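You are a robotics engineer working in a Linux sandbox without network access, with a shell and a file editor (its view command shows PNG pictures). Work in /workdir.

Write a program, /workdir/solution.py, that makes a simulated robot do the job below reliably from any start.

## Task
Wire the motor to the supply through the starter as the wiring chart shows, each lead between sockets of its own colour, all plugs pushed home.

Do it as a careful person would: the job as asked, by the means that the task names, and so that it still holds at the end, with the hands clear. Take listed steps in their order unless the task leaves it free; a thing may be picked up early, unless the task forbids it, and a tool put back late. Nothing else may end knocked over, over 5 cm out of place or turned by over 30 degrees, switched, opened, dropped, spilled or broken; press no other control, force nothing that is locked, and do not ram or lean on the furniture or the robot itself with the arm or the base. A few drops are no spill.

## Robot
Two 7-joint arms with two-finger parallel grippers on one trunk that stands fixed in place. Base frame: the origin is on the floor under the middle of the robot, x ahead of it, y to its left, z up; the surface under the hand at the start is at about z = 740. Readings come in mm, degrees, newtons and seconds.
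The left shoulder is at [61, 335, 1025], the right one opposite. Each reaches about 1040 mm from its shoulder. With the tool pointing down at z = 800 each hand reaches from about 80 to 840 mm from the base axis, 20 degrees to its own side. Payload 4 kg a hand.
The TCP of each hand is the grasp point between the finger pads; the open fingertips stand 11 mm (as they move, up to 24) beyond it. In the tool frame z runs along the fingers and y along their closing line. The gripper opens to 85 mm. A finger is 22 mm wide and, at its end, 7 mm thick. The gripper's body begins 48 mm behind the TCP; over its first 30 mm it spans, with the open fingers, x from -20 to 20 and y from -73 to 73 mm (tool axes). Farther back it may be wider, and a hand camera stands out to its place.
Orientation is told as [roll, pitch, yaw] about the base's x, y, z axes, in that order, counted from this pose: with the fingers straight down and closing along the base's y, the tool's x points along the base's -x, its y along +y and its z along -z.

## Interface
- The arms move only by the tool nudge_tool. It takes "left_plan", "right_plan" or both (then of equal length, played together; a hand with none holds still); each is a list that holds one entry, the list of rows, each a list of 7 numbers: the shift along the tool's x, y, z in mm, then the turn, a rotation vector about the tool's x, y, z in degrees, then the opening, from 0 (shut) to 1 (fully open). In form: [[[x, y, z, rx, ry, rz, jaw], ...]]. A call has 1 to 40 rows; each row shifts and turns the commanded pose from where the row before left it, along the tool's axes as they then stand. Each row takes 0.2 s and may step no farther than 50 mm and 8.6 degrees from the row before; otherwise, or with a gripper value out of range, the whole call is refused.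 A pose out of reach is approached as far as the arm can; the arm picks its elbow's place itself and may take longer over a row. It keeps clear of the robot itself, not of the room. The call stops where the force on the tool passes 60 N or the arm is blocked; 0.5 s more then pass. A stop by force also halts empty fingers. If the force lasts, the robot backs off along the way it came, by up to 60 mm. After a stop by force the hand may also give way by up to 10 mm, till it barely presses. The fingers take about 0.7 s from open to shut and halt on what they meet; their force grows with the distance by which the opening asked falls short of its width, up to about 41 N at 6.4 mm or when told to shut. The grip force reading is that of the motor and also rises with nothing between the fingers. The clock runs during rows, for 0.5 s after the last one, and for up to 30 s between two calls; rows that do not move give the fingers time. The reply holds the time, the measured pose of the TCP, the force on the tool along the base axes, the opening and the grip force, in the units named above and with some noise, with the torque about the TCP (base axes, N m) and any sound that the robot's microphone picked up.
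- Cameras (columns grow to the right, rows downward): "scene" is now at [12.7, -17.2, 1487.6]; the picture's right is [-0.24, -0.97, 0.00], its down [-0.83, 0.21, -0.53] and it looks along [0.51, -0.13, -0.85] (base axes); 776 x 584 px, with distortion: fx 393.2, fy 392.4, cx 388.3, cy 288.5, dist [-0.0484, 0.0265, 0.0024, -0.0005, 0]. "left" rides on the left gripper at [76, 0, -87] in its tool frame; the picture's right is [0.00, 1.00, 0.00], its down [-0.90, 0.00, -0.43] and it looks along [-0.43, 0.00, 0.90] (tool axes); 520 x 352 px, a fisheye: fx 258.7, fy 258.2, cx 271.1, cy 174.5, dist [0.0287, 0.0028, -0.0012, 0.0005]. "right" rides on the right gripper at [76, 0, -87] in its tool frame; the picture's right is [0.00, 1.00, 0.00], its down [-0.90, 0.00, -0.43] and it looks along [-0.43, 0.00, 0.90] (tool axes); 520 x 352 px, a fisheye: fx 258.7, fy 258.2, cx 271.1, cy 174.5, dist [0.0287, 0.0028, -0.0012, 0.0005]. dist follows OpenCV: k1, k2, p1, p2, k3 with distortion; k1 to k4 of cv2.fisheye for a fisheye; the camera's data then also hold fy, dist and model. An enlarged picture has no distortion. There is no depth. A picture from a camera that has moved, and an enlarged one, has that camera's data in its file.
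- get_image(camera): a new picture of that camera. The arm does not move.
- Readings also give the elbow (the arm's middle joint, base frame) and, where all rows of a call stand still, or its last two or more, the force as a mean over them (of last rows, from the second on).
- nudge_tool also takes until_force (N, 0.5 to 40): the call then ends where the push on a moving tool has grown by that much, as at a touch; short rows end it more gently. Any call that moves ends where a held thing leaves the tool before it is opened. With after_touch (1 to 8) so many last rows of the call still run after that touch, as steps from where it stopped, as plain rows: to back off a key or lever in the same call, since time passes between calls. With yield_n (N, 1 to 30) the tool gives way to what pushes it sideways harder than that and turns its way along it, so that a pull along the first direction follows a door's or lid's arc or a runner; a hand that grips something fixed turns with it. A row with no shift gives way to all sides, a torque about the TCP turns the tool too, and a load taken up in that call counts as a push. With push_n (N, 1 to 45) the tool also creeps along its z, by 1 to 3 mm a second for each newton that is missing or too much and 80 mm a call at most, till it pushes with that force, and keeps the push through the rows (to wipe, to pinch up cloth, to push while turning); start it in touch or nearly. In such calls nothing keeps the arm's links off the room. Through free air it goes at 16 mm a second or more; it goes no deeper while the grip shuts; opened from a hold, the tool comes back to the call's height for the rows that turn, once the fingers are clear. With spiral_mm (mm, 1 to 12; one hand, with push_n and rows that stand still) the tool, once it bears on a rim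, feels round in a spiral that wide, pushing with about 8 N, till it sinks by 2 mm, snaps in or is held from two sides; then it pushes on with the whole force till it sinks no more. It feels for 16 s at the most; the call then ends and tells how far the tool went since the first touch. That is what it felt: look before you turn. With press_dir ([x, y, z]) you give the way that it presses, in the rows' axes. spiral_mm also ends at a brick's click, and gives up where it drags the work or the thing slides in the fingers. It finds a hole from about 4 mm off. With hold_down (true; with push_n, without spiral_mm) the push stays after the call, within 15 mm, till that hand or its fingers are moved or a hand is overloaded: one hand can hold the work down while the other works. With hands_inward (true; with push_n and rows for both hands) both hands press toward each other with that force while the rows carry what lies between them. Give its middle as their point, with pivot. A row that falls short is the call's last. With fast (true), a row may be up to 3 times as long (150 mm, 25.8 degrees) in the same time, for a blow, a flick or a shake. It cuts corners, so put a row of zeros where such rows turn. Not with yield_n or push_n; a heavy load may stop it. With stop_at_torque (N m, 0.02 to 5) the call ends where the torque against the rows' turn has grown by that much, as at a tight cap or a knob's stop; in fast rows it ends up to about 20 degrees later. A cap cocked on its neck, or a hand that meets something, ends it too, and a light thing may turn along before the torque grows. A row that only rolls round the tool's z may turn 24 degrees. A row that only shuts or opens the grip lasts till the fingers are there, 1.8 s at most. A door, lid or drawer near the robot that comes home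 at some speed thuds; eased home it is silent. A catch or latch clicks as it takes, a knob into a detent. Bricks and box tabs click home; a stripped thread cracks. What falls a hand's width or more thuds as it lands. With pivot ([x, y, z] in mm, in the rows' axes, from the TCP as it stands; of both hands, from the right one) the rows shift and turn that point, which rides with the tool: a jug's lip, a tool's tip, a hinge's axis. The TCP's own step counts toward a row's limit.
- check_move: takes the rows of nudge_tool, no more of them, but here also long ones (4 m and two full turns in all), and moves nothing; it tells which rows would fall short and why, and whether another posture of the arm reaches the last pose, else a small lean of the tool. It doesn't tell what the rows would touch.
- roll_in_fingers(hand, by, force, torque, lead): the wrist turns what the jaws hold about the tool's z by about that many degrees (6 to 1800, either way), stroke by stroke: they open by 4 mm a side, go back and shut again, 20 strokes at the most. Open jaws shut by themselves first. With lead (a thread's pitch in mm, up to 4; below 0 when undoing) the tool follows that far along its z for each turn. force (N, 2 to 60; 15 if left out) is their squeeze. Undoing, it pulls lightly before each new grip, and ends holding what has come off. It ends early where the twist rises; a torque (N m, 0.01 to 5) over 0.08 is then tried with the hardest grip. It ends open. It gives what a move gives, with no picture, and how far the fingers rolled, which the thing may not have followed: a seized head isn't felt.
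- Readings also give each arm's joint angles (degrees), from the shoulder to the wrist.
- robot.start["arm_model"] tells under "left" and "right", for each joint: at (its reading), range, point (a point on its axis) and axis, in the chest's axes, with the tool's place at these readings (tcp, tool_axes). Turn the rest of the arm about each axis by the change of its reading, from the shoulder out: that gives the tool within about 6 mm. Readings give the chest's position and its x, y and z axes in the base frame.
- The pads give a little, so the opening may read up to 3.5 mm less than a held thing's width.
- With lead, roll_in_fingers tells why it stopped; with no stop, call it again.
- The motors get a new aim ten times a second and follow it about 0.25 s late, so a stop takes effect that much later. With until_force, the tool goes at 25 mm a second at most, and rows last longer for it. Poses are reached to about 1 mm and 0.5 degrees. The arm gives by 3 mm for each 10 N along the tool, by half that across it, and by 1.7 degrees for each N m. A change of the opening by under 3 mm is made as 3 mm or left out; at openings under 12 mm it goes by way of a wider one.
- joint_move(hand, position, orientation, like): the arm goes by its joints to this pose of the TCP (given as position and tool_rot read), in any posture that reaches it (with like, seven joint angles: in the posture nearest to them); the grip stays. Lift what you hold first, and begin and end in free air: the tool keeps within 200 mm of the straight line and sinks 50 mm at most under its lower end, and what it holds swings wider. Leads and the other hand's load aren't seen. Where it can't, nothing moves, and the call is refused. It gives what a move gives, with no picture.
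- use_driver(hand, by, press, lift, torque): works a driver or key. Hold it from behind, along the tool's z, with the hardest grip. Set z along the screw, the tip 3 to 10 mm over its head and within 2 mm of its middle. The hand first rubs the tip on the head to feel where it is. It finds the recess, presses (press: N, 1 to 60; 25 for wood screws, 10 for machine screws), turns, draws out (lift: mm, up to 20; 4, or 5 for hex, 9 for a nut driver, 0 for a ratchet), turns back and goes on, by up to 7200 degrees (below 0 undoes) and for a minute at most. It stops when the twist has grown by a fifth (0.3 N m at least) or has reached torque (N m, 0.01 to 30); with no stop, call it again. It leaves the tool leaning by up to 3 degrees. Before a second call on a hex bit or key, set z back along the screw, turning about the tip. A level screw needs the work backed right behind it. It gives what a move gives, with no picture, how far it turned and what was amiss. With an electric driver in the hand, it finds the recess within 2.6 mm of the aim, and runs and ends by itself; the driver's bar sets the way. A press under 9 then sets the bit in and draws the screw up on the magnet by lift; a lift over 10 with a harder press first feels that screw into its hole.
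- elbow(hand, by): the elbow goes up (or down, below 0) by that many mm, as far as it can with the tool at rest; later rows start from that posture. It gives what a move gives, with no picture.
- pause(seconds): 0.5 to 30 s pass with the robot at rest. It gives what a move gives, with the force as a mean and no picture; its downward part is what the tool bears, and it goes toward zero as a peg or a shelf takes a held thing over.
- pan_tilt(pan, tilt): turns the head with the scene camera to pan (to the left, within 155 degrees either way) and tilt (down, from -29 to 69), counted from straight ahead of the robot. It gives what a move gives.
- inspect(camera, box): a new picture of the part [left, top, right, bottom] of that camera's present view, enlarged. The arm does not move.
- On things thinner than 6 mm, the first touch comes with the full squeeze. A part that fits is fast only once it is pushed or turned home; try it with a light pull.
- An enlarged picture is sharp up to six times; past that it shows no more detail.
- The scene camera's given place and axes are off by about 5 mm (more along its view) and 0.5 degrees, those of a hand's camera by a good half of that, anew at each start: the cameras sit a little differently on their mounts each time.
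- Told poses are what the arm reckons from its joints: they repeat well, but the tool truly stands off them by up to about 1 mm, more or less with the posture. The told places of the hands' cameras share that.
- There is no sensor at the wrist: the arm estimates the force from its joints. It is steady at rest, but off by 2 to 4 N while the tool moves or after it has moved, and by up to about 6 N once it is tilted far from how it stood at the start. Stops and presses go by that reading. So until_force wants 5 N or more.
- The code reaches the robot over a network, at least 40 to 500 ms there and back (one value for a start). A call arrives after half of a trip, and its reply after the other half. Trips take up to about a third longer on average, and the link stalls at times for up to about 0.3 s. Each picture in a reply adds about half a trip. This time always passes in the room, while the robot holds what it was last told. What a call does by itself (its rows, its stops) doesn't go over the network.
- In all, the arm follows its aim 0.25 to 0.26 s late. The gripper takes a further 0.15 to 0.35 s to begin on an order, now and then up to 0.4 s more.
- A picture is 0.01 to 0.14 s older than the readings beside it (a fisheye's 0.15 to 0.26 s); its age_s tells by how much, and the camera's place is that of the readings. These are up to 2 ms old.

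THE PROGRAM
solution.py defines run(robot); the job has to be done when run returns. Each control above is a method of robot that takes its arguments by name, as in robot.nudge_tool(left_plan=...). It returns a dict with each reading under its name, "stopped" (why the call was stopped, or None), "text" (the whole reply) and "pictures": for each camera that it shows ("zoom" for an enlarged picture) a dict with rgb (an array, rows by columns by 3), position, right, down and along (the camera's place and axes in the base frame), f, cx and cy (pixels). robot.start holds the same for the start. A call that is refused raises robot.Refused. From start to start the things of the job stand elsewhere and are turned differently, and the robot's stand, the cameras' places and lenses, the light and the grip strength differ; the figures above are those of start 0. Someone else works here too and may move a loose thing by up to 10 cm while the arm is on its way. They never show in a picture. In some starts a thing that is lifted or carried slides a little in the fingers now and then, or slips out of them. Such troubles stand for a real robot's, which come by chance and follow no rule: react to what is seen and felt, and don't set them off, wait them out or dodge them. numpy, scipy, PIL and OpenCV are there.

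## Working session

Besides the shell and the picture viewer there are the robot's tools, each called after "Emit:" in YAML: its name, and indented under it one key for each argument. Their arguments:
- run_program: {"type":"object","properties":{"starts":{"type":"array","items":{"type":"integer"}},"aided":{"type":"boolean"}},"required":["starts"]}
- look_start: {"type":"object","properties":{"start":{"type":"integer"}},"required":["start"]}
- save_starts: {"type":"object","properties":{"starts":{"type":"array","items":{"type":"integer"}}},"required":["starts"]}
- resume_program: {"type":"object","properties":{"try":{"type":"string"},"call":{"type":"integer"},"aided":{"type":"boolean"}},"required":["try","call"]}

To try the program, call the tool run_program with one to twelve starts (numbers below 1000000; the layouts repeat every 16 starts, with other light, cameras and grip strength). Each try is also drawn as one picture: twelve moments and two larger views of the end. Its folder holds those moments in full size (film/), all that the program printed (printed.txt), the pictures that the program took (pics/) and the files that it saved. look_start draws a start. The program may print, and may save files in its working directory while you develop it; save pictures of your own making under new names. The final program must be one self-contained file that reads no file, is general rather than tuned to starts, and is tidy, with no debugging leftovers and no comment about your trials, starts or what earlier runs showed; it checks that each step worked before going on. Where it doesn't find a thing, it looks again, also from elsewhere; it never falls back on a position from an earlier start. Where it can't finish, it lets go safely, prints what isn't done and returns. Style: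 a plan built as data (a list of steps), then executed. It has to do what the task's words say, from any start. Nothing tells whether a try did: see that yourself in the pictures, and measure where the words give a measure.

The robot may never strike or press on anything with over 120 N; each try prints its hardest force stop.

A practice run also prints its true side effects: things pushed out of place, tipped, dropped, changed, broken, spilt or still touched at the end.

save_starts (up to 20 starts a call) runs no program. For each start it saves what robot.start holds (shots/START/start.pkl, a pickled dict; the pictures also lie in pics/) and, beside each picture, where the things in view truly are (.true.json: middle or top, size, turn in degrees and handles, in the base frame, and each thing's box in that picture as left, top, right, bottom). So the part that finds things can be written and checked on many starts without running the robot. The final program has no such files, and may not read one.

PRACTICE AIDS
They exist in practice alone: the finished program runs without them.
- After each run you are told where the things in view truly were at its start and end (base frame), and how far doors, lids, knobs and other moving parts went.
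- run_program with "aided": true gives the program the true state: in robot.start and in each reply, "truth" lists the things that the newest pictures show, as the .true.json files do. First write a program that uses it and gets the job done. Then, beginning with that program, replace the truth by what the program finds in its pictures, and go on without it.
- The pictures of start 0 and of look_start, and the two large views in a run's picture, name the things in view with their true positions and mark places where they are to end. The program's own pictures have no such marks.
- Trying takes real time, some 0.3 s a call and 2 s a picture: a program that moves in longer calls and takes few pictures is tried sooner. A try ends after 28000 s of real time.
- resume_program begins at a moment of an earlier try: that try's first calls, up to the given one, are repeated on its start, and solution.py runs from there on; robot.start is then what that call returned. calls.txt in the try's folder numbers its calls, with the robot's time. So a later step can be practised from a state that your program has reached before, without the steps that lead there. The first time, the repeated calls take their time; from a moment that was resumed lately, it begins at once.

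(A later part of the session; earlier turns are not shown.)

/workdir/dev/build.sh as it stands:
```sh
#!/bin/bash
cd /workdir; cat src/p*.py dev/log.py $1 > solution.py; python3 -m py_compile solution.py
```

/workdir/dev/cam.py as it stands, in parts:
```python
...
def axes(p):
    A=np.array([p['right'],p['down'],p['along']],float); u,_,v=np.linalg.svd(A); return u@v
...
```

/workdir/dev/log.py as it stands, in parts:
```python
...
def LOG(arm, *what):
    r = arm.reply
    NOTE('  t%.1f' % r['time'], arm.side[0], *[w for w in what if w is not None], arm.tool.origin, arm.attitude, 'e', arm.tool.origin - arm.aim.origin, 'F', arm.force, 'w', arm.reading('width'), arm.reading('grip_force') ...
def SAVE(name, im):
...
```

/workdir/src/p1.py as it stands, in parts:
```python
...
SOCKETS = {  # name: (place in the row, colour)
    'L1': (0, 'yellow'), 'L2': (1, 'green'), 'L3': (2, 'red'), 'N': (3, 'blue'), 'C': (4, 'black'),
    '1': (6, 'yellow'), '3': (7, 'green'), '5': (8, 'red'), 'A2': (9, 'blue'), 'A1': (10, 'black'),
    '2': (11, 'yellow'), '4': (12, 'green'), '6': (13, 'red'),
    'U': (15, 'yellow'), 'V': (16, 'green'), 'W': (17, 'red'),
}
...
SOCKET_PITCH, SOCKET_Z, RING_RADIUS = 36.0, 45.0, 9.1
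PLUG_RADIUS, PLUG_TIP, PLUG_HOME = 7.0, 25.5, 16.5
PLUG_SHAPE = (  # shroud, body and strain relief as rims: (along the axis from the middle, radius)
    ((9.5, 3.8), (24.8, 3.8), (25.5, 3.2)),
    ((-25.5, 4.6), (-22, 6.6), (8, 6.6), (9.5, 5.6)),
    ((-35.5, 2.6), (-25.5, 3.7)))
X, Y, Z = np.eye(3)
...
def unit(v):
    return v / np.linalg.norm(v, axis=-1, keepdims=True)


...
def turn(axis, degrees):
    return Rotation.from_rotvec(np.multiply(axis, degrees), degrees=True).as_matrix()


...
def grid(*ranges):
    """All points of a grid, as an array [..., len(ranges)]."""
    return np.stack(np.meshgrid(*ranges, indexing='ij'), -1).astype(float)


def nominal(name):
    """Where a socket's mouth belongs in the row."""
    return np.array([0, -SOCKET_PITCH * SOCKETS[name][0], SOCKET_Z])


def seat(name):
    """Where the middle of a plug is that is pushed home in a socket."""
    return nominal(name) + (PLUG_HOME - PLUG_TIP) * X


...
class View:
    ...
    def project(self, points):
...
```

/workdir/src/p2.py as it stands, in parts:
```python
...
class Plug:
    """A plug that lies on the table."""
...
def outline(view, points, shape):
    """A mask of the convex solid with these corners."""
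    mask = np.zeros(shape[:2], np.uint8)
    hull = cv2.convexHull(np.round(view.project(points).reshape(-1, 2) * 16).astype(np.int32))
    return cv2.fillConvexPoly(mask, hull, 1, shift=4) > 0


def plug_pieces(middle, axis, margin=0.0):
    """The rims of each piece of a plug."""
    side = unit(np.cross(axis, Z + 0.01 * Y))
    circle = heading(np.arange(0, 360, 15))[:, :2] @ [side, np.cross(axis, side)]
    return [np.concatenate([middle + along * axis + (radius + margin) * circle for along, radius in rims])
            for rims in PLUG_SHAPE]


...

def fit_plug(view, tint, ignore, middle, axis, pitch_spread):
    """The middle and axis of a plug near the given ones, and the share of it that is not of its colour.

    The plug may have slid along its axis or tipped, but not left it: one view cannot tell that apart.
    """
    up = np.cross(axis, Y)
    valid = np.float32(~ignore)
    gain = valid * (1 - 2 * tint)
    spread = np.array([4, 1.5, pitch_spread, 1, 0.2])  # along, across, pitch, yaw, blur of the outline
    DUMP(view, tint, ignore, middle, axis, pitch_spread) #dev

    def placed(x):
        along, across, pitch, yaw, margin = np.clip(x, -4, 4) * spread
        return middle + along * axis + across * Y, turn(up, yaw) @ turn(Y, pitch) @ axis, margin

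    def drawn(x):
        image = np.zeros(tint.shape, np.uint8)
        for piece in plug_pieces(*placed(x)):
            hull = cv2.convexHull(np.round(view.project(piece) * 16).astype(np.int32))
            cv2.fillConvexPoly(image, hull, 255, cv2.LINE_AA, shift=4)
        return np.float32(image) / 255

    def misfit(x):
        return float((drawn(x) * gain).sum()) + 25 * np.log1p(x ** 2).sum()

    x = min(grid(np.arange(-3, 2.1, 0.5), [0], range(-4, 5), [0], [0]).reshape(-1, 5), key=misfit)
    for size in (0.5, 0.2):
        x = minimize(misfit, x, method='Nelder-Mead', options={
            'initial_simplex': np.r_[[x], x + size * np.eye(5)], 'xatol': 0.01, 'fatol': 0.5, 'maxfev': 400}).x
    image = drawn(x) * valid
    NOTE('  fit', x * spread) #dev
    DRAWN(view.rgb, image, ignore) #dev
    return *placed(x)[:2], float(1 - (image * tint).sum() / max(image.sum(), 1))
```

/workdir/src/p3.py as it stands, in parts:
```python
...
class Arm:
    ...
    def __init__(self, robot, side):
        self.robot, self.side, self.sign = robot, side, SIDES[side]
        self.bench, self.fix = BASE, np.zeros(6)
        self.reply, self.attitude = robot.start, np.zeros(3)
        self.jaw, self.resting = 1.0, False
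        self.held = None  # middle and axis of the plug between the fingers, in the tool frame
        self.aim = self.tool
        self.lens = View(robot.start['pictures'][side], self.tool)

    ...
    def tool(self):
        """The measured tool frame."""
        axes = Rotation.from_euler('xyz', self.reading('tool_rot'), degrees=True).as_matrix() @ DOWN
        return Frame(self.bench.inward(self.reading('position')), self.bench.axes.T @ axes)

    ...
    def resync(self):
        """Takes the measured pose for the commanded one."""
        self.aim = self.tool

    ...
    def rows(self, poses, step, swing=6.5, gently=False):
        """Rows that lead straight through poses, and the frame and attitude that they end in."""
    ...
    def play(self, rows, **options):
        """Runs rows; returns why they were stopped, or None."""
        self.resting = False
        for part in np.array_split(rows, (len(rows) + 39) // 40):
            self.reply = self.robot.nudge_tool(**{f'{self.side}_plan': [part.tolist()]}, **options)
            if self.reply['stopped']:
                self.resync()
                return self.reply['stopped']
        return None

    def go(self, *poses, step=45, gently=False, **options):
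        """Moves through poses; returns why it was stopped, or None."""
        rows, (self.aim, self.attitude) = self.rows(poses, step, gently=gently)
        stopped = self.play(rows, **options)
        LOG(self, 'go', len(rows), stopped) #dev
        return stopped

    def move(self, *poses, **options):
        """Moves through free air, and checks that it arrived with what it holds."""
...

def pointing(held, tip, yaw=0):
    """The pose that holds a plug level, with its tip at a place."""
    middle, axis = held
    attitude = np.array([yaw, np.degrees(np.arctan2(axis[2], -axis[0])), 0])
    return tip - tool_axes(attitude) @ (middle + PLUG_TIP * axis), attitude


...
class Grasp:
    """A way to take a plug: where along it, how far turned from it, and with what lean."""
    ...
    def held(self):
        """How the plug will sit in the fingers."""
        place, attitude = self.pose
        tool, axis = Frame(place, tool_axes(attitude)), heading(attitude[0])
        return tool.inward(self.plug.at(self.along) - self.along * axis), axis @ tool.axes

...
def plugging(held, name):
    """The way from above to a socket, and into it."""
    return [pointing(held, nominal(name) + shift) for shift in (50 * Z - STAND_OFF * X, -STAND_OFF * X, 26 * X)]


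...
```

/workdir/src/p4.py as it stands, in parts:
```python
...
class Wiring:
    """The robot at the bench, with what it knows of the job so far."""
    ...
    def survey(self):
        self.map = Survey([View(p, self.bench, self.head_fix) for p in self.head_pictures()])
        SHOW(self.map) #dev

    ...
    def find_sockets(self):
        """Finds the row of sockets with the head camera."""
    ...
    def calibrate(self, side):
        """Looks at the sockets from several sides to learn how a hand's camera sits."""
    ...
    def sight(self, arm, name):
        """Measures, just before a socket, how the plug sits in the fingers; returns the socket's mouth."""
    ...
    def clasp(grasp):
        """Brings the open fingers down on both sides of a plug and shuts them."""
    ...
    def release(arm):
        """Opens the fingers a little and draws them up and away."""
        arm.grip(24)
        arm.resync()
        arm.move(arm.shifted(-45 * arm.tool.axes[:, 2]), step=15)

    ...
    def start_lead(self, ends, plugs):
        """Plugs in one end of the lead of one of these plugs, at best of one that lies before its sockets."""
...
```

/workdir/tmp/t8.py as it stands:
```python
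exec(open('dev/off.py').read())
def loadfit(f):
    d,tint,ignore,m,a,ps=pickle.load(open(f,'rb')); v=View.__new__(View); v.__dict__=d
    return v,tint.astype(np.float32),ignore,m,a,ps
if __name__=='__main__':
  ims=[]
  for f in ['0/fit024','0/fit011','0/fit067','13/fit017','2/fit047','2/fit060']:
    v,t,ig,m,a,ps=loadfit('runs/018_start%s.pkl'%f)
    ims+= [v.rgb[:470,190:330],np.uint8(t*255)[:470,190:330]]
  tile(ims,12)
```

View /workdir/tmp/a.png

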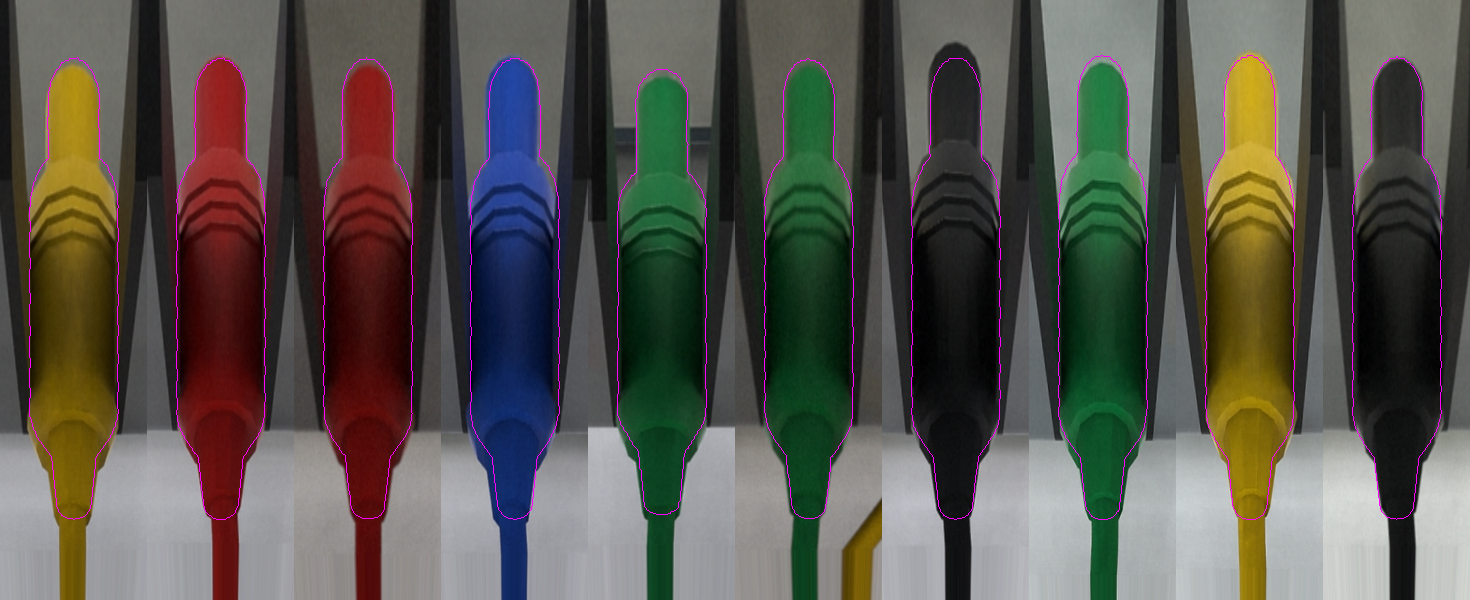

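```bash
cd /workdir && python3 - <<'E'
s=open('src/p1.py').read()
s=s.replace("""    ((-25.5, 4.6), (-22, 6.6), (8, 6.6), (9.5, 5.6)),
    ((-35.5, 2.6), (-25.5, 3.7)))""","""    ((-26, 4.8), (-22.3, 6.6), (7.5, 6.6), (9.5, 5.4)),
    ((-35.8, 2.75), (-26, 3.8)))""")
open('src/p1.py','w').write(s)
s=open('src/p2.py').read()
a=s.index('def fit_plug'); 
s=s[:a]+'''def fit_plug(view, tint, ignore, middle, axis, pitch_spread):
    """The middle and axis of a plug near the given ones, and the share of it that is not of its colour.

    The plug may have slid along its axis or tipped, but not left it: one view cannot tell that apart.
    """
    DUMP(view, tint, ignore, middle, axis, pitch_spread) #dev
    up = np.cross(axis, Y)
    cable = middle + grid([-24, -60], [-2.8, 2.8]) @ [axis, Y]
    valid = np.float32(~ignore & ~outline(view, cable, tint.shape))
    gain = valid * (1 - 2 * tint)
    spread = np.array([4, 1.5, pitch_spread, 1])  # along, across, pitch, yaw

    def placed(x):
        along, across, pitch, yaw = np.clip(x, -4, 4) * spread
        return middle + along * axis + across * Y, turn(up, yaw) @ turn(Y, pitch) @ axis

    def drawn(x):
        image = np.zeros(tint.shape, np.uint8)
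        for piece in plug_pieces(*placed(x)):
            hull = cv2.convexHull(np.round(view.project(piece) * 16).astype(np.int32))
            cv2.fillConvexPoly(image, hull, 255, cv2.LINE_AA, shift=4)
        return np.float32(image) / 255

    def misfit(x):
        return float((drawn(x) * gain).sum()) + 25 * np.log1p(x ** 2).sum()

    x = min(grid(np.arange(-3, 2.1, 0.5), [0], range(-4, 5), [0]).reshape(-1, 4), key=misfit)
    for size in (0.5, 0.2):
        x = minimize(misfit, x, method='Nelder-Mead', options={
            'initial_simplex': np.r_[[x], x + size * np.eye(4)], 'xatol': 0.01, 'fatol': 0.5, 'maxfev': 300}).x
    image = drawn(x) * valid
    NOTE('  fit', x * spread) #dev
    DRAWN(view.rgb, image, ignore) #dev
    return *placed(x), float(1 - (image * tint).sum() / max(image.sum(), 1))
'''
open('src/p2.py','w').write(s)
E
cat > tmp/t12.py <<'E'
exec(open('tmp/t8.py').read().split("if __name__")[0])
import re
last=[None]; pics=[]
def NOTE(*a): last[0]=a[1]
def DUMP(*a): pass
def DRAWN(rgb,image,ignore): last.append((rgb,image))
def firsts(d):
    out=[]; new=False
    for l in open(d+'/log.txt'):
        if l.startswith('pick'): new=True; w=l.split(); info=w[1][0]+' '+w[2][:3]+' '+' '.join(w[-4:-1])
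        elif l.startswith('saved') and 'held' in l: n=int(l.split()[1])
        elif l.startswith('  sight') and new: new=False; out.append((n,info,l.split()[1]))
    return out
if __name__=='__main__':
  for s in sys.argv[1:]:
    d='runs/018_start'+s; rows=[]
    for n,info,name in firsts(d):
        v,t,ig,m,a,ps=loadfit(d+'/fit%03d.pkl'%n); t0=time.time()
        M,A,mis=fit_plug(v,t,ig,m,a,ps)
        # tip offset across the line of sight
        tip0,tip=m+25.5*a,M+25.5*A; ray=unit(tip0-v.position); up=np.cross(ray,Y)
        rows.append((info[2:5],f'{s} #{n} {info} {name} fit {last[0]} mis {mis:.2f} tip across {(tip-tip0)@up:.1f}'))
    for r in sorted(rows): print(r[1])
E
python3 tmp/t12.py 0 13 2 7
```

```text
0 #63 r bla -11.0 0.0 15 C fit [-1.7 -0.2 -0.3  0.1] mis 0.06 tip across -0.8
0 #67 r bla -11.0 0.0 15 A1 fit [ 0.4 -0.2 -2.3 -0.1] mis 0.07 tip across 1.1
0 #42 l blu -11.0 0.0 15 N fit [-1.4 -0.  -0.1 -0. ] mis 0.01 tip across -0.7
0 #45 r blu -11.0 0.0 15 A2 fit [-0.9 -0.5 -1.7 -0. ] mis 0.01 tip across 0.1
0 #10 r gre -11.0 0.0 15 V fit [-1.6 -0.3 -0.3 -0.1] mis 0.05 tip across -0.7
0 #15 r gre -11.0 0.0 5 4 fit [-1.3  0.1  0.2  0.3] mis 0.04 tip across -0.9
0 #48 l gre -11.0 0.0 -5 L2 fit [-0.   0.   1.5  0.1] mis 0.06 tip across -0.5
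0 #57 l gre -11.0 0.0 15 3 fit [-1.3  0.3  0.   0.2] mis 0.05 tip across -0.7
0 #60 l gre -11.0 0.0 15 L2 fit [-0.6  0.1  1.   0.3] mis 0.05 tip across -0.7
0 #19 r red -4.0 0.0 15 6 fit [-2.1 -0.1 -0.6  0.1] mis 0.01 tip across -0.9
0 #21 r red -11.0 0.0 5 6 fit [-1.2 -0.4 -0.4 -0.1] mis 0.01 tip across -0.6
0 #24 r red -11.0 0.0 15 W fit [-0.2  0.  -0.6 -0.2] mis 0.01 tip across 0.1
0 #36 l red -11.0 0.0 15 L3 fit [-1.   0.1 -0.1  0.1] mis 0.02 tip across -0.5
0 #39 r red -11.0 0.0 15 5 fit [-1.6 -0.2 -0.7  0.1] mis 0.02 tip across -0.6
0 #30 l yel -11.0 0.0 15 1 fit [ 0.5 -0.1 -0.9  0.1] mis 0.01 tip across 0.6
0 #33 l yel -11.0 0.0 15 L1 fit [-0.1  0.1 -0.8  0.3] mis 0.01 tip across 0.3
0 #4 r yel -11.0 0.0 15 U fit [-1.5 -0.1 -0.9  0. ] mis 0.01 tip across -0.4
0 #7 r yel -11.0 0.0 15 2 fit [ 0.2  0.1 -0.8 -0.1] mis 0.01 tip across 0.4
13 #128 r bla -4.0 0.0 22 A1 fit [-5.   0.2 -0.3  0.3] mis 0.09 tip across -2.1
13 #130 l bla -11.0 0.0 15 C fit [-0.4  1.   1.   0.2] mis 0.06 tip across -0.6
13 #133 r bla -11.0 0.0 15 A1 fit [ 2.4  0.2 -0.   0.1] mis 0.07 tip across 1.2
13 #114 l blu -11.0 0.0 15 N fit [-0.1  1.  -0.   0.1] mis 0.02 tip across -0.1
13 #117 r blu -11.0 0.0 15 A2 fit [-1.5  0.4 -0.7  0.3] mis 0.02 tip across -0.5
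13 #11 r gre -11.0 0.0 15 4 fit [-0.5 -0.2  0.   0.1] mis 0.07 tip across -0.3
13 #122 l gre -11.0 0.0 15 3 fit [-1.4  1.   0.7  0.5] mis 0.06 tip across -1.0
13 #125 l gre -4.0 0.0 15 L2 fit [-0.2  0.9  0.4  0.5] mis 0.07 tip across -0.2
13 #15 r gre -4.0 0.0 15 V fit [-1.9 -0.2  0.2 -0.3] mis 0.09 tip across -1.1
13 #17 r gre -11.0 0.0 15 V fit [-1.2  0.1  0.3 -0. ] mis 0.08 tip across -0.7
13 #26 r gre -11.0 0.0 15 V fit [-1.3  0.2 -0.  -0.1] mis 0.08 tip across -0.6
13 #31 r gre -11.0 0.0 15 V fit [ 0.1  0.3 -0.1 -0.1] mis 0.08 tip across 0.1
13 #40 r gre -11.0 0.0 15 V fit [-1.4  0.2  0.3  0.1] mis 0.08 tip across -0.8
13 #49 r gre -11.0 0.0 15 V fit [-1.4  0.2 -0.1 -0.2] mis 0.07 tip across -0.7
13 #58 r gre -17.0 0.0 15 V fit [-1.4  0.4 -0.1 -0.2] mis 0.08 tip across -0.6
13 #67 r gre -17.0 0.0 15 V fit [-1.7 -0.2 -0.2 -0.3] mis 0.09 tip across -0.7
13 #76 r gre -11.0 0.0 15 V fit [-2.7 -0.1  0.4 -0. ] mis 0.08 tip across -1.5
13 #81 r gre -11.0 0.0 22 V fit [-2.3  0.2  0.5 -0. ] mis 0.12 tip across -1.2
13 #86 r gre -17.0 0.0 15 V fit [-1.5 -0.1  0.3 -0.4] mis 0.10 tip across -0.9
13 #107 r red -11.0 0.0 15 5 fit [-1.2  0.1 -0.6  0.2] mis 0.02 tip across -0.4
13 #111 l red -11.0 0.0 15 L3 fit [ 0.1  1.1 -0.5  0.5] mis 0.02 tip across 0.2
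13 #93 r red -11.0 0.0 15 6 fit [-1.5 -0.1 -0.5  0.2] mis 0.01 tip across -0.6
13 #96 r red -11.0 0.0 15 W fit [-1.8 -0.   0.1 -0.4] mis 0.02 tip across -0.9
13 #101 l yel -11.0 0.0 15 1 fit [-1.1  0.8 -0.1  0.5] mis 0.01 tip across -0.5
13 #104 l yel -11.0 0.0 15 L1 fit [-0.6  1.  -0.4  0.4] mis 0.02 tip across -0.2
13 #3 r yel -11.0 0.0 15 2 fit [-0.2  0.2 -0.9 -0. ] mis 0.01 tip across 0.3
13 #6 r yel -11.0 0.0 15 U fit [ 0.4  0.1 -0.6 -0.3] mis 0.01 tip across 0.5
2 #55 r bla -4.0 0.0 15 C fit [-1.4 -0.1  4.2 -0.1] mis 0.06 tip across -2.3
2 #57 l bla -11.0 0.0 15 C fit [ 0.9  0.9 -1.3 -0. ] mis 0.06 tip across 1.0
2 #60 r bla -11.0 0.0 15 A1 fit [-0.4  0.3  0.4  0.1] mis 0.08 tip across -0.4
2 #40 r blu -11.0 0.0 15 N fit [-2.5  0.1  0.2  0.1] mis 0.01 tip across -1.4
2 #43 r blu -11.0 0.0 15 A2 fit [-0.8  0.3 -0.  -0.5] mis 0.01 tip across -0.4
2 #12 r gre -11.0 0.0 15 4 fit [-0.1  0.5 -0.3  0.1] mis 0.03 tip across 0.1
2 #15 r gre -4.0 0.0 15 V fit [-1.2  0.3  1.6 -0.1] mis 0.07 tip across -1.3
2 #17 r gre -11.0 0.0 15 V fit [-1.   0.2 -2.6 -0.3] mis 0.04 tip across 0.5
2 #46 l gre -4.0 0.0 15 3 fit [-1.   1.   4.2  0.3] mis 0.06 tip across -2.2
2 #51 l gre -4.0 0.0 15 L2 fit [-1.   1.2  0.3  0.4] mis 0.05 tip across -0.7
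2 #20 r red -11.0 0.0 15 6 fit [-1.5  0.2 -0.3 -0. ] mis 0.01 tip across -0.6
2 #23 r red -11.0 0.0 15 W fit [-1.5  0.2 -2.2 -0.3] mis 0.01 tip across 0.1
2 #34 l red -11.0 0.0 15 L3 fit [-2.4  0.8  3.7  0.1] mis 0.01 tip across -2.7
2 #37 r red -11.0 0.0 15 5 fit [-0.8  0.2  0.2 -0.4] mis 0.01 tip across -0.5
2 #28 l yel -11.0 0.0 15 L1 fit [ 0.4  0.9 -1.  -0. ] mis 0.01 tip across 0.6
2 #31 r yel -11.0 0.0 15 1 fit [ 0.1  0.2 -0.1 -0.5] mis 0.01 tip across 0.1
2 #4 r yel -11.0 0.0 15 U fit [-2.3  0.2 -0.2  0. ] mis 0.01 tip across -1.1
2 #7 l yel -11.0 0.0 15 2 fit [ 0.8  0.7 -1.   0.2] mis 0.01 tip across 0.8
7 #154 r bla -17.0 0.0 15 C fit [ 0.8  0.4 -0.6  0.3] mis 0.13 tip across 0.6
7 #163 l bla -11.0 0.0 15 C fit [-0.6  0.3  0.1  0.1] mis 0.07 tip across -0.4
7 #172 r bla -4.0 0.0 15 A1 fit [ 1.3  0.5  3.5 -0.3] mis 0.05 tip across -0.6
7 #181 r bla -11.0 0.0 15 A1 fit [-0.9  0.2  5.3 -0.2] mis 0.10 tip across -2.5
7 #88 r blu -4.0 0.0 15 N fit [-1.6  0.5 -0.9  0. ] mis 0.02 tip across -0.5
7 #91 r blu -11.0 0.0 15 A2 fit [-2.   0.4 -0.2 -0. ] mis 0.02 tip across -0.9
7 #95 l blu -11.0 0.0 15 N fit [-1.7  0.2  0.3  0.4] mis 0.02 tip across -1.0
7 #100 l gre -11.0 0.0 15 3 fit [-0.9  0.6  3.7  0.4] mis 0.11 tip across -1.9
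7 #106 l gre -11.0 0.0 15 L2 fit [-1.2  0.3  0.1  0.5] mis 0.08 tip across -0.7
7 #115 l gre -11.0 0.0 15 L2 fit [-1.5  0.3  0.8  0.1] mis 0.08 tip across -1.1
7 #124 l gre -11.0 0.0 15 L2 fit [-0.4  0.2 -0.6  0.3] mis 0.08 tip across 0.1
7 #13 r gre -11.0 0.0 15 4 fit [-1.8  0.3 -0.2  0.3] mis 0.08 tip across -0.8
7 #133 r gre -11.0 0.0 15 L2 fit [-1.4  0.5 -0.1  0.1] mis 0.08 tip across -0.7
7 #140 l gre -11.0 0.0 15 L2 fit [-2.3  0.3  0.1  0.4] mis 0.08 tip across -1.2
7 #149 l gre -11.0 0.0 15 L2 fit [-2.8  0.1  0.4  0.2] mis 0.09 tip across -1.6
7 #19 r gre -11.0 0.0 15 4 fit [-1.6  0.1 -0.3  0. ] mis 0.08 tip across -0.7
7 #28 r gre -11.0 0.0 15 4 fit [-0.6  0.3 -3.9 -0.1] mis 0.07 tip across 1.1
7 #35 r gre -11.0 0.0 15 V fit [-1.4  0.4 -0.1  0.1] mis 0.09 tip across -0.7
7 #42 r gre -11.0 0.0 15 V fit [-2.1  0.1  0.3 -0.1] mis 0.09 tip across -1.2
7 #47 r gre -11.0 0.0 15 V fit [-1.6  0.4 -0.2  0. ] mis 0.09 tip across -0.8
7 #52 r red -11.0 0.0 15 6 fit [-0.8  0.5 -0.4  0.2] mis 0.01 tip across -0.2
7 #57 r red -11.0 0.0 15 W fit [-1.   0.1 -0.6 -0.4] mis 0.02 tip across -0.3
7 #71 l red -11.0 0.0 15 L3 fit [0.2 0.3 3.7 0.1] mis 0.03 tip across -1.4
7 #80 r red -11.0 0.0 15 L3 fit [-1.8  0.2 -0.7  0.2] mis 0.02 tip across -0.6
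7 #85 r red -11.0 0.0 15 5 fit [-1.   0.6  0.2 -0. ] mis 0.02 tip across -0.6
7 #4 r yel -11.0 0.0 15 2 fit [-0.6  0.5 -1.   0.3] mis 0.01 tip across 0.1
7 #63 l yel -11.0 0.0 15 1 fit [-0.5  0.4 -0.7  0.2] mis 0.01 tip across 0.0
7 #66 l yel -11.0 0.0 15 L1 fit [ 0.3  0.4 -0.9  0.4] mis 0.01 tip across 0.5
7 #8 r yel -11.0 0.0 15 U fit [-1.6  0.2 -0.3 -0.1] mis 0.01 tip across -0.7
```

```bash
cd /workdir && grep -l spiral runs/*/calls.txt dev/*.py 2>/dev/null; grep -h spiral runs/*/calls.txt | cut -c1-200 | head; ls runs/018_start0 | grep -v -e jpg -e pkl; sed -n 1,5p runs/018_start0/calls.txt | cut -c1-200; grep -n -B3 -A22 'sight A1' runs/018_start0/log.txt | cut -c1-230 | head -60
```

```text
calls.txt
film
film.png
log.txt
pics
printed.txt
solution.py
1 4.7 s joint_move
2 8.0 s joint_move
3 9.4 s pan_tilt
4 9.7 s get_image
5 11.5 s inspect
765-  t1133.7 r go 6 [ -81.2 -358.9   64.9] [ 0. 15.  0.] e [0.1 1.1 0.8] F [-1.7 -1.6 -2.2] w 13.2 40.4 j [-14  43 -49 120  74  38  93]
766-  fit [-1.7 -0.1 -7.2 -0.3 -0.6]
767-saved 67 held
768:  sight A1 0.06 [0.  0.8 1.2]
769-  t1136.9 r go 4 [ -40.8 -359.6   67.5] [0.  7.8 0. ] e [ 0.4 -0.5  0.5] F [-0.3 -0.9 -1.2] w 13.2 40.4 j [-17  50 -54 105  60  49 114]
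770-  t1140.2 r go 12 stopped in row 12 (right hand): the force on the tool changed by as much as was asked; the commanded pose now lies on the row's line, as far along as the tool got [ -33.5 -359.2   67.8] [0.  7.8 0. ] e [0. 0.
771-  felt (0, 0) [ 3.6 -0.1  0.7]
772-  t1143.4 r go 12 [ -23.6 -359.5   65.3] [0.  7.8 0. ] e [-13.9  -0.4  -3.2] F [-23.6  -3.4  -0.2] w 13.2 40.4 j [-17  52 -54 100  58  53 118]
773-  pushed [13.  -0.5 -2.6]
774-  t1145.6 r go 7 [ -76.7 -360.5   65.6] [0.  7.8 0. ] e [ 0.5 -0.7 -0.1] F [-0.3 -0.6 -1.2] w 13.2 40.2 j [-17  46 -53 112  61  45 108]
775-  fit [ 1.2 -0.3 -0.9  0.3 -0.1]
776-saved 68 held
777:  sight A1 0.02 [0.  0.3 1.2]
778-  t1148.6 r go 3 [ -42.4 -359.2   67.1] [0.  6.9 0. ] e [-0.3  0.2 -0.1] F [-1.5 -0.3 -0.7] w 13.2 41.6 j [-17  50 -54 105  58  50 115]
779-  t1151.8 r go 12 [ -33.1 -359.3   66.3] [0.  6.9 0. ] e [-2.   0.1 -0.9] F [-6.  -2.2 -2.6] w 13.2 40.7 j [-17  51 -54 102  58  51 116]
780-  felt (0, 0) [ 4.9 -0.  -1.1]
781-  t1154.7 r go 11 [ -24.2 -359.5   65.5] [0.  6.9 0. ] e [-13.6  -0.1  -3.2] F [-26.9  -4.2   0.4] w 13.2 40.8 j [-16  52 -54  99  56  54 119]
782-  pushed [13.2 -0.2 -2.8]
783-  t1156.3 r go 4 [ -24.2 -359.6   64.7] [0.  6.9 0. ] e [ 0.6 -0.2 -2.5] F [ 0.6 -0.4 -9.5] w 13.2 40.8 j [-17  52 -53 101  58  51 118]
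784-  t1158.0 r grip [ -24.  -359.6   64.9] [0.  6.9 0. ] e [ 0.8 -0.2 -2.3] F [-1.3 -0.5 -1.1] w 24.0 0.0 j [-17  52 -53 101  57  51 118]
785-  t1159.6 r go 4 [ -30.2 -359.   112.1] [0.  6.9 0. ] e [-1.   0.7  2.5] F [-0.2 -2.1 -3. ] w 24.0 0.1 j [-19  47 -57 100  53  55 121]
786-  t1160.6 r go 1 [ -30.2 -359.4  127.1] [ 0. 10.  0.] e [-1.2  0.6  2.1] F [-1.9 -1.  -2. ] w 24.0 0.0 j [-19  44 -57 102  54  53 119]
787-  fit [-4.1  0.6  0.  -0.1 -0.2]
788-saved 69 held
789-  gap A1 [ 4.1 -0.6  0. ] 0.07
790-  t1163.5 r grip [ -30.2 -359.3  126.9] [ 0. 10.  0.] e [0. 0. 0.] F [-1.8 -1.  -2.3] w 20.8 0.0 j [-19  44 -58 102  54  54 119]
791-  t1165.8 r go 7 [ -58.4 -360.1   64.6] [ 0. 10.  0.] e [-0.2 -0.1  0.1] F [-0.7 -3.6 -1.5] w 20.8 0.2 j [-16  46 -51 111  62  43 108]
792-  t1167.6 r grip [ -58.6 -359.8   64.3] [ 0. 10.  0.] e [-0.4  0.2 -0.2] F [-0.7 -3.4 -1.6] w 8.0 0.0 j [-16  46 -51 111  63  43 108]
793-  t1171.5 r go 19 stopped in row 16 (right hand): the force on the tool changed by as much as was asked; the commanded pose now lies on the row's line, as far along as the tool got [ -50.9 -359.3   62.8] [ 0. 10.  0.] e [0. 0.
794-  t1172.7 r go 2 [ -57.1 -360.4   65. ] [ 0. 10.  0.] e [ 1.1 -0.4  0.5] F [-0.4 -1.2 -3.3] w 8.0 0.0 j [-16  46 -50 111  63  43 108]
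795-  t1174.0 r grip [ -57.1 -360.4   64.8] [ 0. 10.  0.] e [ 1.1 -0.4  0.3] F [-0.6 -1.3 -3.3] w 24.0 0.0 j [-16  46 -50 111  63  43 108]
796-  t1175.6 r go 4 [ -65.8 -360.2  108.6] [ 0. 10.  0.] e [-0.6  0.4 -0.5] F [-1.7 -1.2 -1.2] w 24.0 0.0 j [-19  42 -55 110  55  48 113]
797-  t1176.6 r go 1 [ -29.3 -359.   124.3] [ 0. 10.  0.] e [-0.3  1.  -0.7] F [-0.8 -2.6 -2. ] w 24.0 0.1 j [-18  44 -56 102  53  53 120]
798-  fit [-4.4  0.5  0.2 -0.6 -0.2]
799-saved 70 held
```

```bash
cd /workdir && cat > tmp/t13.py <<'E'
exec(open('tmp/t12.py').read().split("if __name__")[0])
for s in sys.argv[1:]:
    d='runs/018_start'+s; out={}
    for l in open(d+'/log.txt'):
        if l.startswith('saved') and 'held' in l: n=int(l.split()[1])
        elif l.startswith('  t') and ' go ' in l: side=l.split()[1]
        elif l.startswith('  gap'):
            name=l.split()[1]
            if len(out.get(name,[]))>=1 and n-out[name][-1][0]<4: continue
            v,t,ig,m,a,ps=loadfit(d+'/fit%03d.pkl'%n); M,A,mis=fit_plug(v,t,ig,m,a,ps)
            out.setdefault(name,[]).append((n,side,round(float((m-M)[0]),1),round(mis,2)))
    for k,v in out.items(): print(s,k,SOCKETS[k][1],v)
E
python3 tmp/t13.py 0 13 2 7
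```

```text
Traceback (most recent call last):
  File "/workdir/tmp/t13.py", line 1, in <module>
    exec(open('tmp/t12.py').read().split("if __name__")[0])
    ~~~~^^^^^^^^^^^^^^^^^^^^^^^^^^^^^^^^^^^^^^^^^^^^^^^^^^^
  File "<string>", line 1
    exec(open('tmp/t8.py').read().split("
                                        ^
SyntaxError: unterminated string literal (detected at line 1)
```

```bash
cd /workdir && sed -i "1s/.*/exec(open('tmp\/t12.py').read().rsplit('if __name__',1)[0])/" tmp/t13.py && python3 tmp/t13.py 0 13 2 7
```

```text
0 U yellow [(5, 'r', -0.7, 0.01), (88, 'r', -0.3, 0.01)]
0 2 yellow [(8, 'r', -1.2, 0.01), (85, 'r', -0.9, 0.02)]
0 V green [(11, 'r', -0.6, 0.08), (89, 'r', -0.6, 0.09)]
0 4 green [(16, 'r', -1.0, 0.08), (86, 'r', -1.3, 0.07)]
0 6 red [(22, 'r', -0.8, 0.03), (87, 'r', -0.7, 0.02)]
0 W red [(27, 'r', -0.8, 0.03), (92, 'r', -0.9, 0.02)]
0 1 yellow [(31, 'l', -0.8, 0.01), (78, 'r', -0.6, 0.01)]
0 L1 yellow [(34, 'l', -1.2, 0.01), (73, 'l', -1.2, 0.02)]
0 L3 red [(37, 'l', -1.4, 0.03), (75, 'l', -1.5, 0.03)]
0 5 red [(40, 'r', -1.3, 0.02), (80, 'r', -1.1, 0.03)]
0 N blue [(43, 'l', -0.7, 0.03), (76, 'l', -0.9, 0.03)]
0 A2 blue [(46, 'r', -1.1, 0.03), (81, 'r', -1.1, 0.03)]
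0 3 green [(58, 'l', -1.4, 0.07), (79, 'r', -1.2, 0.06)]
0 L2 green [(61, 'l', -1.9, 0.06), (74, 'l', -2.1, 0.07)]
0 C black [(65, 'r', -2.1, 0.06), (77, 'l', -1.5, 0.07)]
0 A1 black [(69, 'r', 2.0, 0.1), (82, 'r', 2.1, 0.08)]
13 2 yellow [(4, 'r', 0.2, 0.02), (147, 'r', 0.0, 0.02)]
13 U yellow [(8, 'r', -0.6, 0.01), (150, 'r', -0.2, 0.01)]
13 4 green [(13, 'r', -0.7, 0.08), (148, 'r', -1.1, 0.08)]
13 V green [(89, 'r', -0.4, 0.09), (151, 'r', 0.2, 0.09)]
13 6 red [(94, 'r', -0.3, 0.02), (149, 'r', -0.3, 0.03)]
13 W red [(98, 'r', -0.3, 0.03), (154, 'r', -0.4, 0.03)]
13 1 yellow [(102, 'l', -0.6, 0.02), (142, 'l', -0.5, 0.01)]
13 L1 yellow [(105, 'l', -1.9, 0.01), (137, 'l', -1.7, 0.02)]
13 5 red [(109, 'r', -0.5, 0.03), (144, 'l', -0.6, 0.03)]
13 L3 red [(112, 'l', -1.5, 0.03), (139, 'l', -1.5, 0.03)]
13 N blue [(115, 'l', -1.2, 0.03), (140, 'l', -1.4, 0.03)]
13 A2 blue [(120, 'r', -0.7, 0.04), (145, 'r', -0.5, 0.04)]
13 3 green [(123, 'l', -0.9, 0.1), (143, 'l', -1.1, 0.1)]
13 L2 green [(126, 'l', -1.7, 0.08), (138, 'l', -1.8, 0.07)]
13 C black [(131, 'l', -1.8, 0.06), (141, 'l', -1.8, 0.07)]
13 A1 black [(135, 'r', -0.9, 0.04), (146, 'r', -1.2, 0.05)]
2 U yellow [(5, 'r', -1.3, 0.01), (81, 'r', -0.6, 0.02)]
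2 2 yellow [(9, 'l', -0.5, 0.02), (76, 'r', -1.0, 0.02)]
2 4 green [(13, 'r', -1.3, 0.07), (77, 'r', -1.0, 0.08)]
2 V green [(18, 'r', -1.6, 0.08), (82, 'r', -1.5, 0.09)]
2 6 red [(21, 'r', -1.1, 0.02), (80, 'r', -1.2, 0.02)]
2 W red [(24, 'r', -1.5, 0.03), (83, 'r', -1.5, 0.02)]
2 L1 yellow [(29, 'l', -0.5, 0.01), (64, 'l', -0.6, 0.01)]
2 1 yellow [(32, 'r', -0.8, 0.01), (69, 'l', -0.7, 0.01)]
2 L3 red [(35, 'l', -0.8, 0.03), (66, 'l', -0.6, 0.03)]
2 5 red [(38, 'r', -1.2, 0.03), (73, 'r', -0.6, 0.03)]
2 N blue [(41, 'r', -0.4, 0.03), (67, 'l', -0.4, 0.03)]
2 A2 blue [(44, 'r', -1.3, 0.03), (74, 'r', -1.0, 0.03)]
2 3 green [(47, 'l', -0.1, 0.09), (70, 'l', -0.6, 0.09)]
2 L2 green [(53, 'l', -0.2, 0.09), (65, 'l', -0.3, 0.08)]
2 C black [(58, 'l', -1.0, 0.07), (68, 'l', -0.7, 0.11)]
2 A1 black [(62, 'r', -1.5, 0.1), (75, 'r', -1.5, 0.09)]
7 2 yellow [(6, 'r', 0.3, 0.02), (204, 'r', -0.1, 0.02)]
7 U yellow [(11, 'r', -0.5, 0.01), (209, 'r', -0.4, 0.01)]
7 4 green [(31, 'r', -0.9, 0.12), (205, 'r', -0.6, 0.12)]
7 V green [(50, 'r', -0.7, 0.11), (210, 'r', -0.4, 0.12)]
7 6 red [(55, 'r', -0.5, 0.03), (208, 'r', -0.4, 0.03)]
7 W red [(59, 'r', -0.7, 0.03), (213, 'r', -0.6, 0.03)]
7 1 yellow [(64, 'l', 0.0, 0.02), (195, 'r', -0.2, 0.02)]
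7 L1 yellow [(69, 'l', -0.5, 0.02), (188, 'l', 0.1, 0.02)]
7 L3 red [(83, 'r', -0.7, 0.04), (190, 'l', -0.2, 0.05)]
7 5 red [(86, 'r', -0.4, 0.03), (199, 'r', -0.3, 0.03)]
7 A2 blue [(93, 'r', -0.6, 0.04), (200, 'r', 0.1, 0.04)]
7 N blue [(98, 'l', -0.0, 0.05), (191, 'l', -0.0, 0.05)]
7 3 green [(102, 'l', -0.5, 0.12), (196, 'r', -0.3, 0.11)]
7 L2 green [(152, 'l', -1.4, 0.12), (189, 'l', -0.9, 0.13)]
7 C black [(168, 'l', 2.9, 0.11), (192, 'l', 4.7, 0.1)]
7 A1 black [(184, 'r', 3.8, 0.12), (201, 'r', 5.2, 0.11)]
```

```bash
cd /workdir && python3 - <<'E'
s=open('src/p1.py').read()
s=s.replace("7.0, 25.5, 16.5","7.0, 25.5, 17.2")
open('src/p1.py','w').write(s)
s=open('src/p3.py').read()
s=s.replace("""        self.jaw, self.resting = 1.0, False
""","""        self.jaw, self.resting, self.snapped = 1.0, False, False
""")
s=s.replace("""            if self.reply['stopped']:
                self.resync()""","""            self.snapped |= 'snap' in self.reply['text']
            if self.reply['stopped']:
                self.resync()""")
s=s.replace('''def pointing(held, tip, yaw=0):
    """The pose that holds a plug level, with its tip at a place."""
    middle, axis = held
    attitude = np.array([yaw, np.degrees(np.arctan2(axis[2], -axis[0])), 0])
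''','''def pointing(held, tip, yaw=0, pitch=0):
    """The pose that holds a plug level, or pitched up, with its tip at a place."""
    middle, axis = held
    attitude = np.array([yaw, pitch + np.degrees(np.arctan2(axis[2], -axis[0])), 0])
''')
open('src/p3.py','w').write(s)
s=open('dev/log.py').read()
s=s.replace("arm.attitude, 'e'","arm.attitude, 'rot', Rotation.from_matrix(arm.tool.axes @ arm.aim.axes.T).as_rotvec(degrees=True), 'e'")
open('dev/log.py','w').write(s)
E
cat > dev/e1.py <<'E'
class Done(BaseException): pass
def rep(arm, mouth, *what):
    ax = arm.tool.axes @ arm.held[1]
    NOTE('X', *what, 'tip', arm.tip - mouth, 'yaw/pitch', np.degrees(np.arcsin(ax[1:])), 'F', arm.force, 'SNAP' if arm.snapped else '', [l for l in arm.reply['text'].split('\n') if not l.startswith(('left_','right_','time','chest','head'))]); arm.snapped = False
def xinsert(self, arm, name):
    arm.move(plugging(arm.held, name)[0], step=30)
    def back():
        arm.go(pointing(arm.held, nominal(name) - 12 * X), step=4); rep(arm, nominal(name), 'out')
        arm.move(plugging(arm.held, name)[1], step=10)
        return self.sight(arm, name) + 0.4 * Z
    mouth = back()
    arm.move(pointing(arm.held, mouth - 15 * X), pointing(arm.held, mouth - 4 * X), step=12)
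    for d in range(0, 32, 2):
        arm.go(pointing(arm.held, mouth + d * X), step=2); rep(arm, mouth, 'A', d)
    for off in ((0, 1.5), (0, -1.5), (1.5, 0), (-1.5, 0), (0, 2.5), (0, -2.5)):
        mouth = back(); m = mouth + (0, *off)
        arm.move(pointing(arm.held, m - 15 * X), pointing(arm.held, m - 4 * X), step=12)
        arm.go(pointing(arm.held, m + 14 * X), step=1, until_force=11); rep(arm, mouth, 'B', off)
    for off in ((0, -3.5), (3, 2)):
        mouth = back(); m = mouth + (0, *off)
        arm.move(pointing(arm.held, m - 15 * X), pointing(arm.held, m - 2 * X), step=12)
        arm.play([[0.0] * 7] * 2, push_n=20, spiral_mm=5, press_dir=[float(v) for v in arm.tool.axes[0]]); arm.resync(); rep(arm, mouth, 'C', off)
    for tilt in (-8, 8):
        mouth = back()
        arm.move(pointing(arm.held, mouth - 15 * X), pointing(arm.held, mouth - 4 * X, 0, tilt), step=12)
        arm.go(pointing(arm.held, mouth + 14 * X, 0, tilt), step=1, until_force=11); rep(arm, mouth, 'D', tilt)
        for t in np.array([1, .75, .5, .25, 0]) * tilt:
            place, att = pointing(arm.held, mouth + 12 * X, 0, t)
            arm.go((place + [16, 0, 1.5], att), step=2); sn = arm.snapped; rep(arm, mouth, 'D push', t)
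            if sn: break
    mouth = back()
    arm.move(pointing(arm.held, mouth - 15 * X), pointing(arm.held, mouth - 4 * X), step=12)
    arm.go(pointing(arm.held, mouth + 15 * X), step=1); rep(arm, mouth, 'E')
    self.release(arm)
    gap = self.gap(arm, name)
    g = Grasp(arm, Plug('', seat(name) - gap * X, 0, 1), -12)
    self.clasp(g); rep(arm, mouth, 'E clasped')
    place, att = pointing(arm.held, nominal(name) + 12 * X)
    arm.go((place + [16, 0, 1.5], att), step=2); rep(arm, mouth, 'E push')
    arm.go(pointing(arm.held, mouth + arm.tip[0] * X), step=4)
    self.release(arm); self.gap(arm, name)
    raise Done
Wiring.insert = xinsert
def run(robot):
    w = Wiring(robot)
    try:
        w.find_sockets(); w.calibrate('right'); w.calibrate('left'); w.survey()
        w.start_lead(('4', 'V'), [p for p in w.map.plugs if p.colour == 'green'])
    except Done: pass
E
dev/build.sh dev/e1.py
```

```text
(no output)
```

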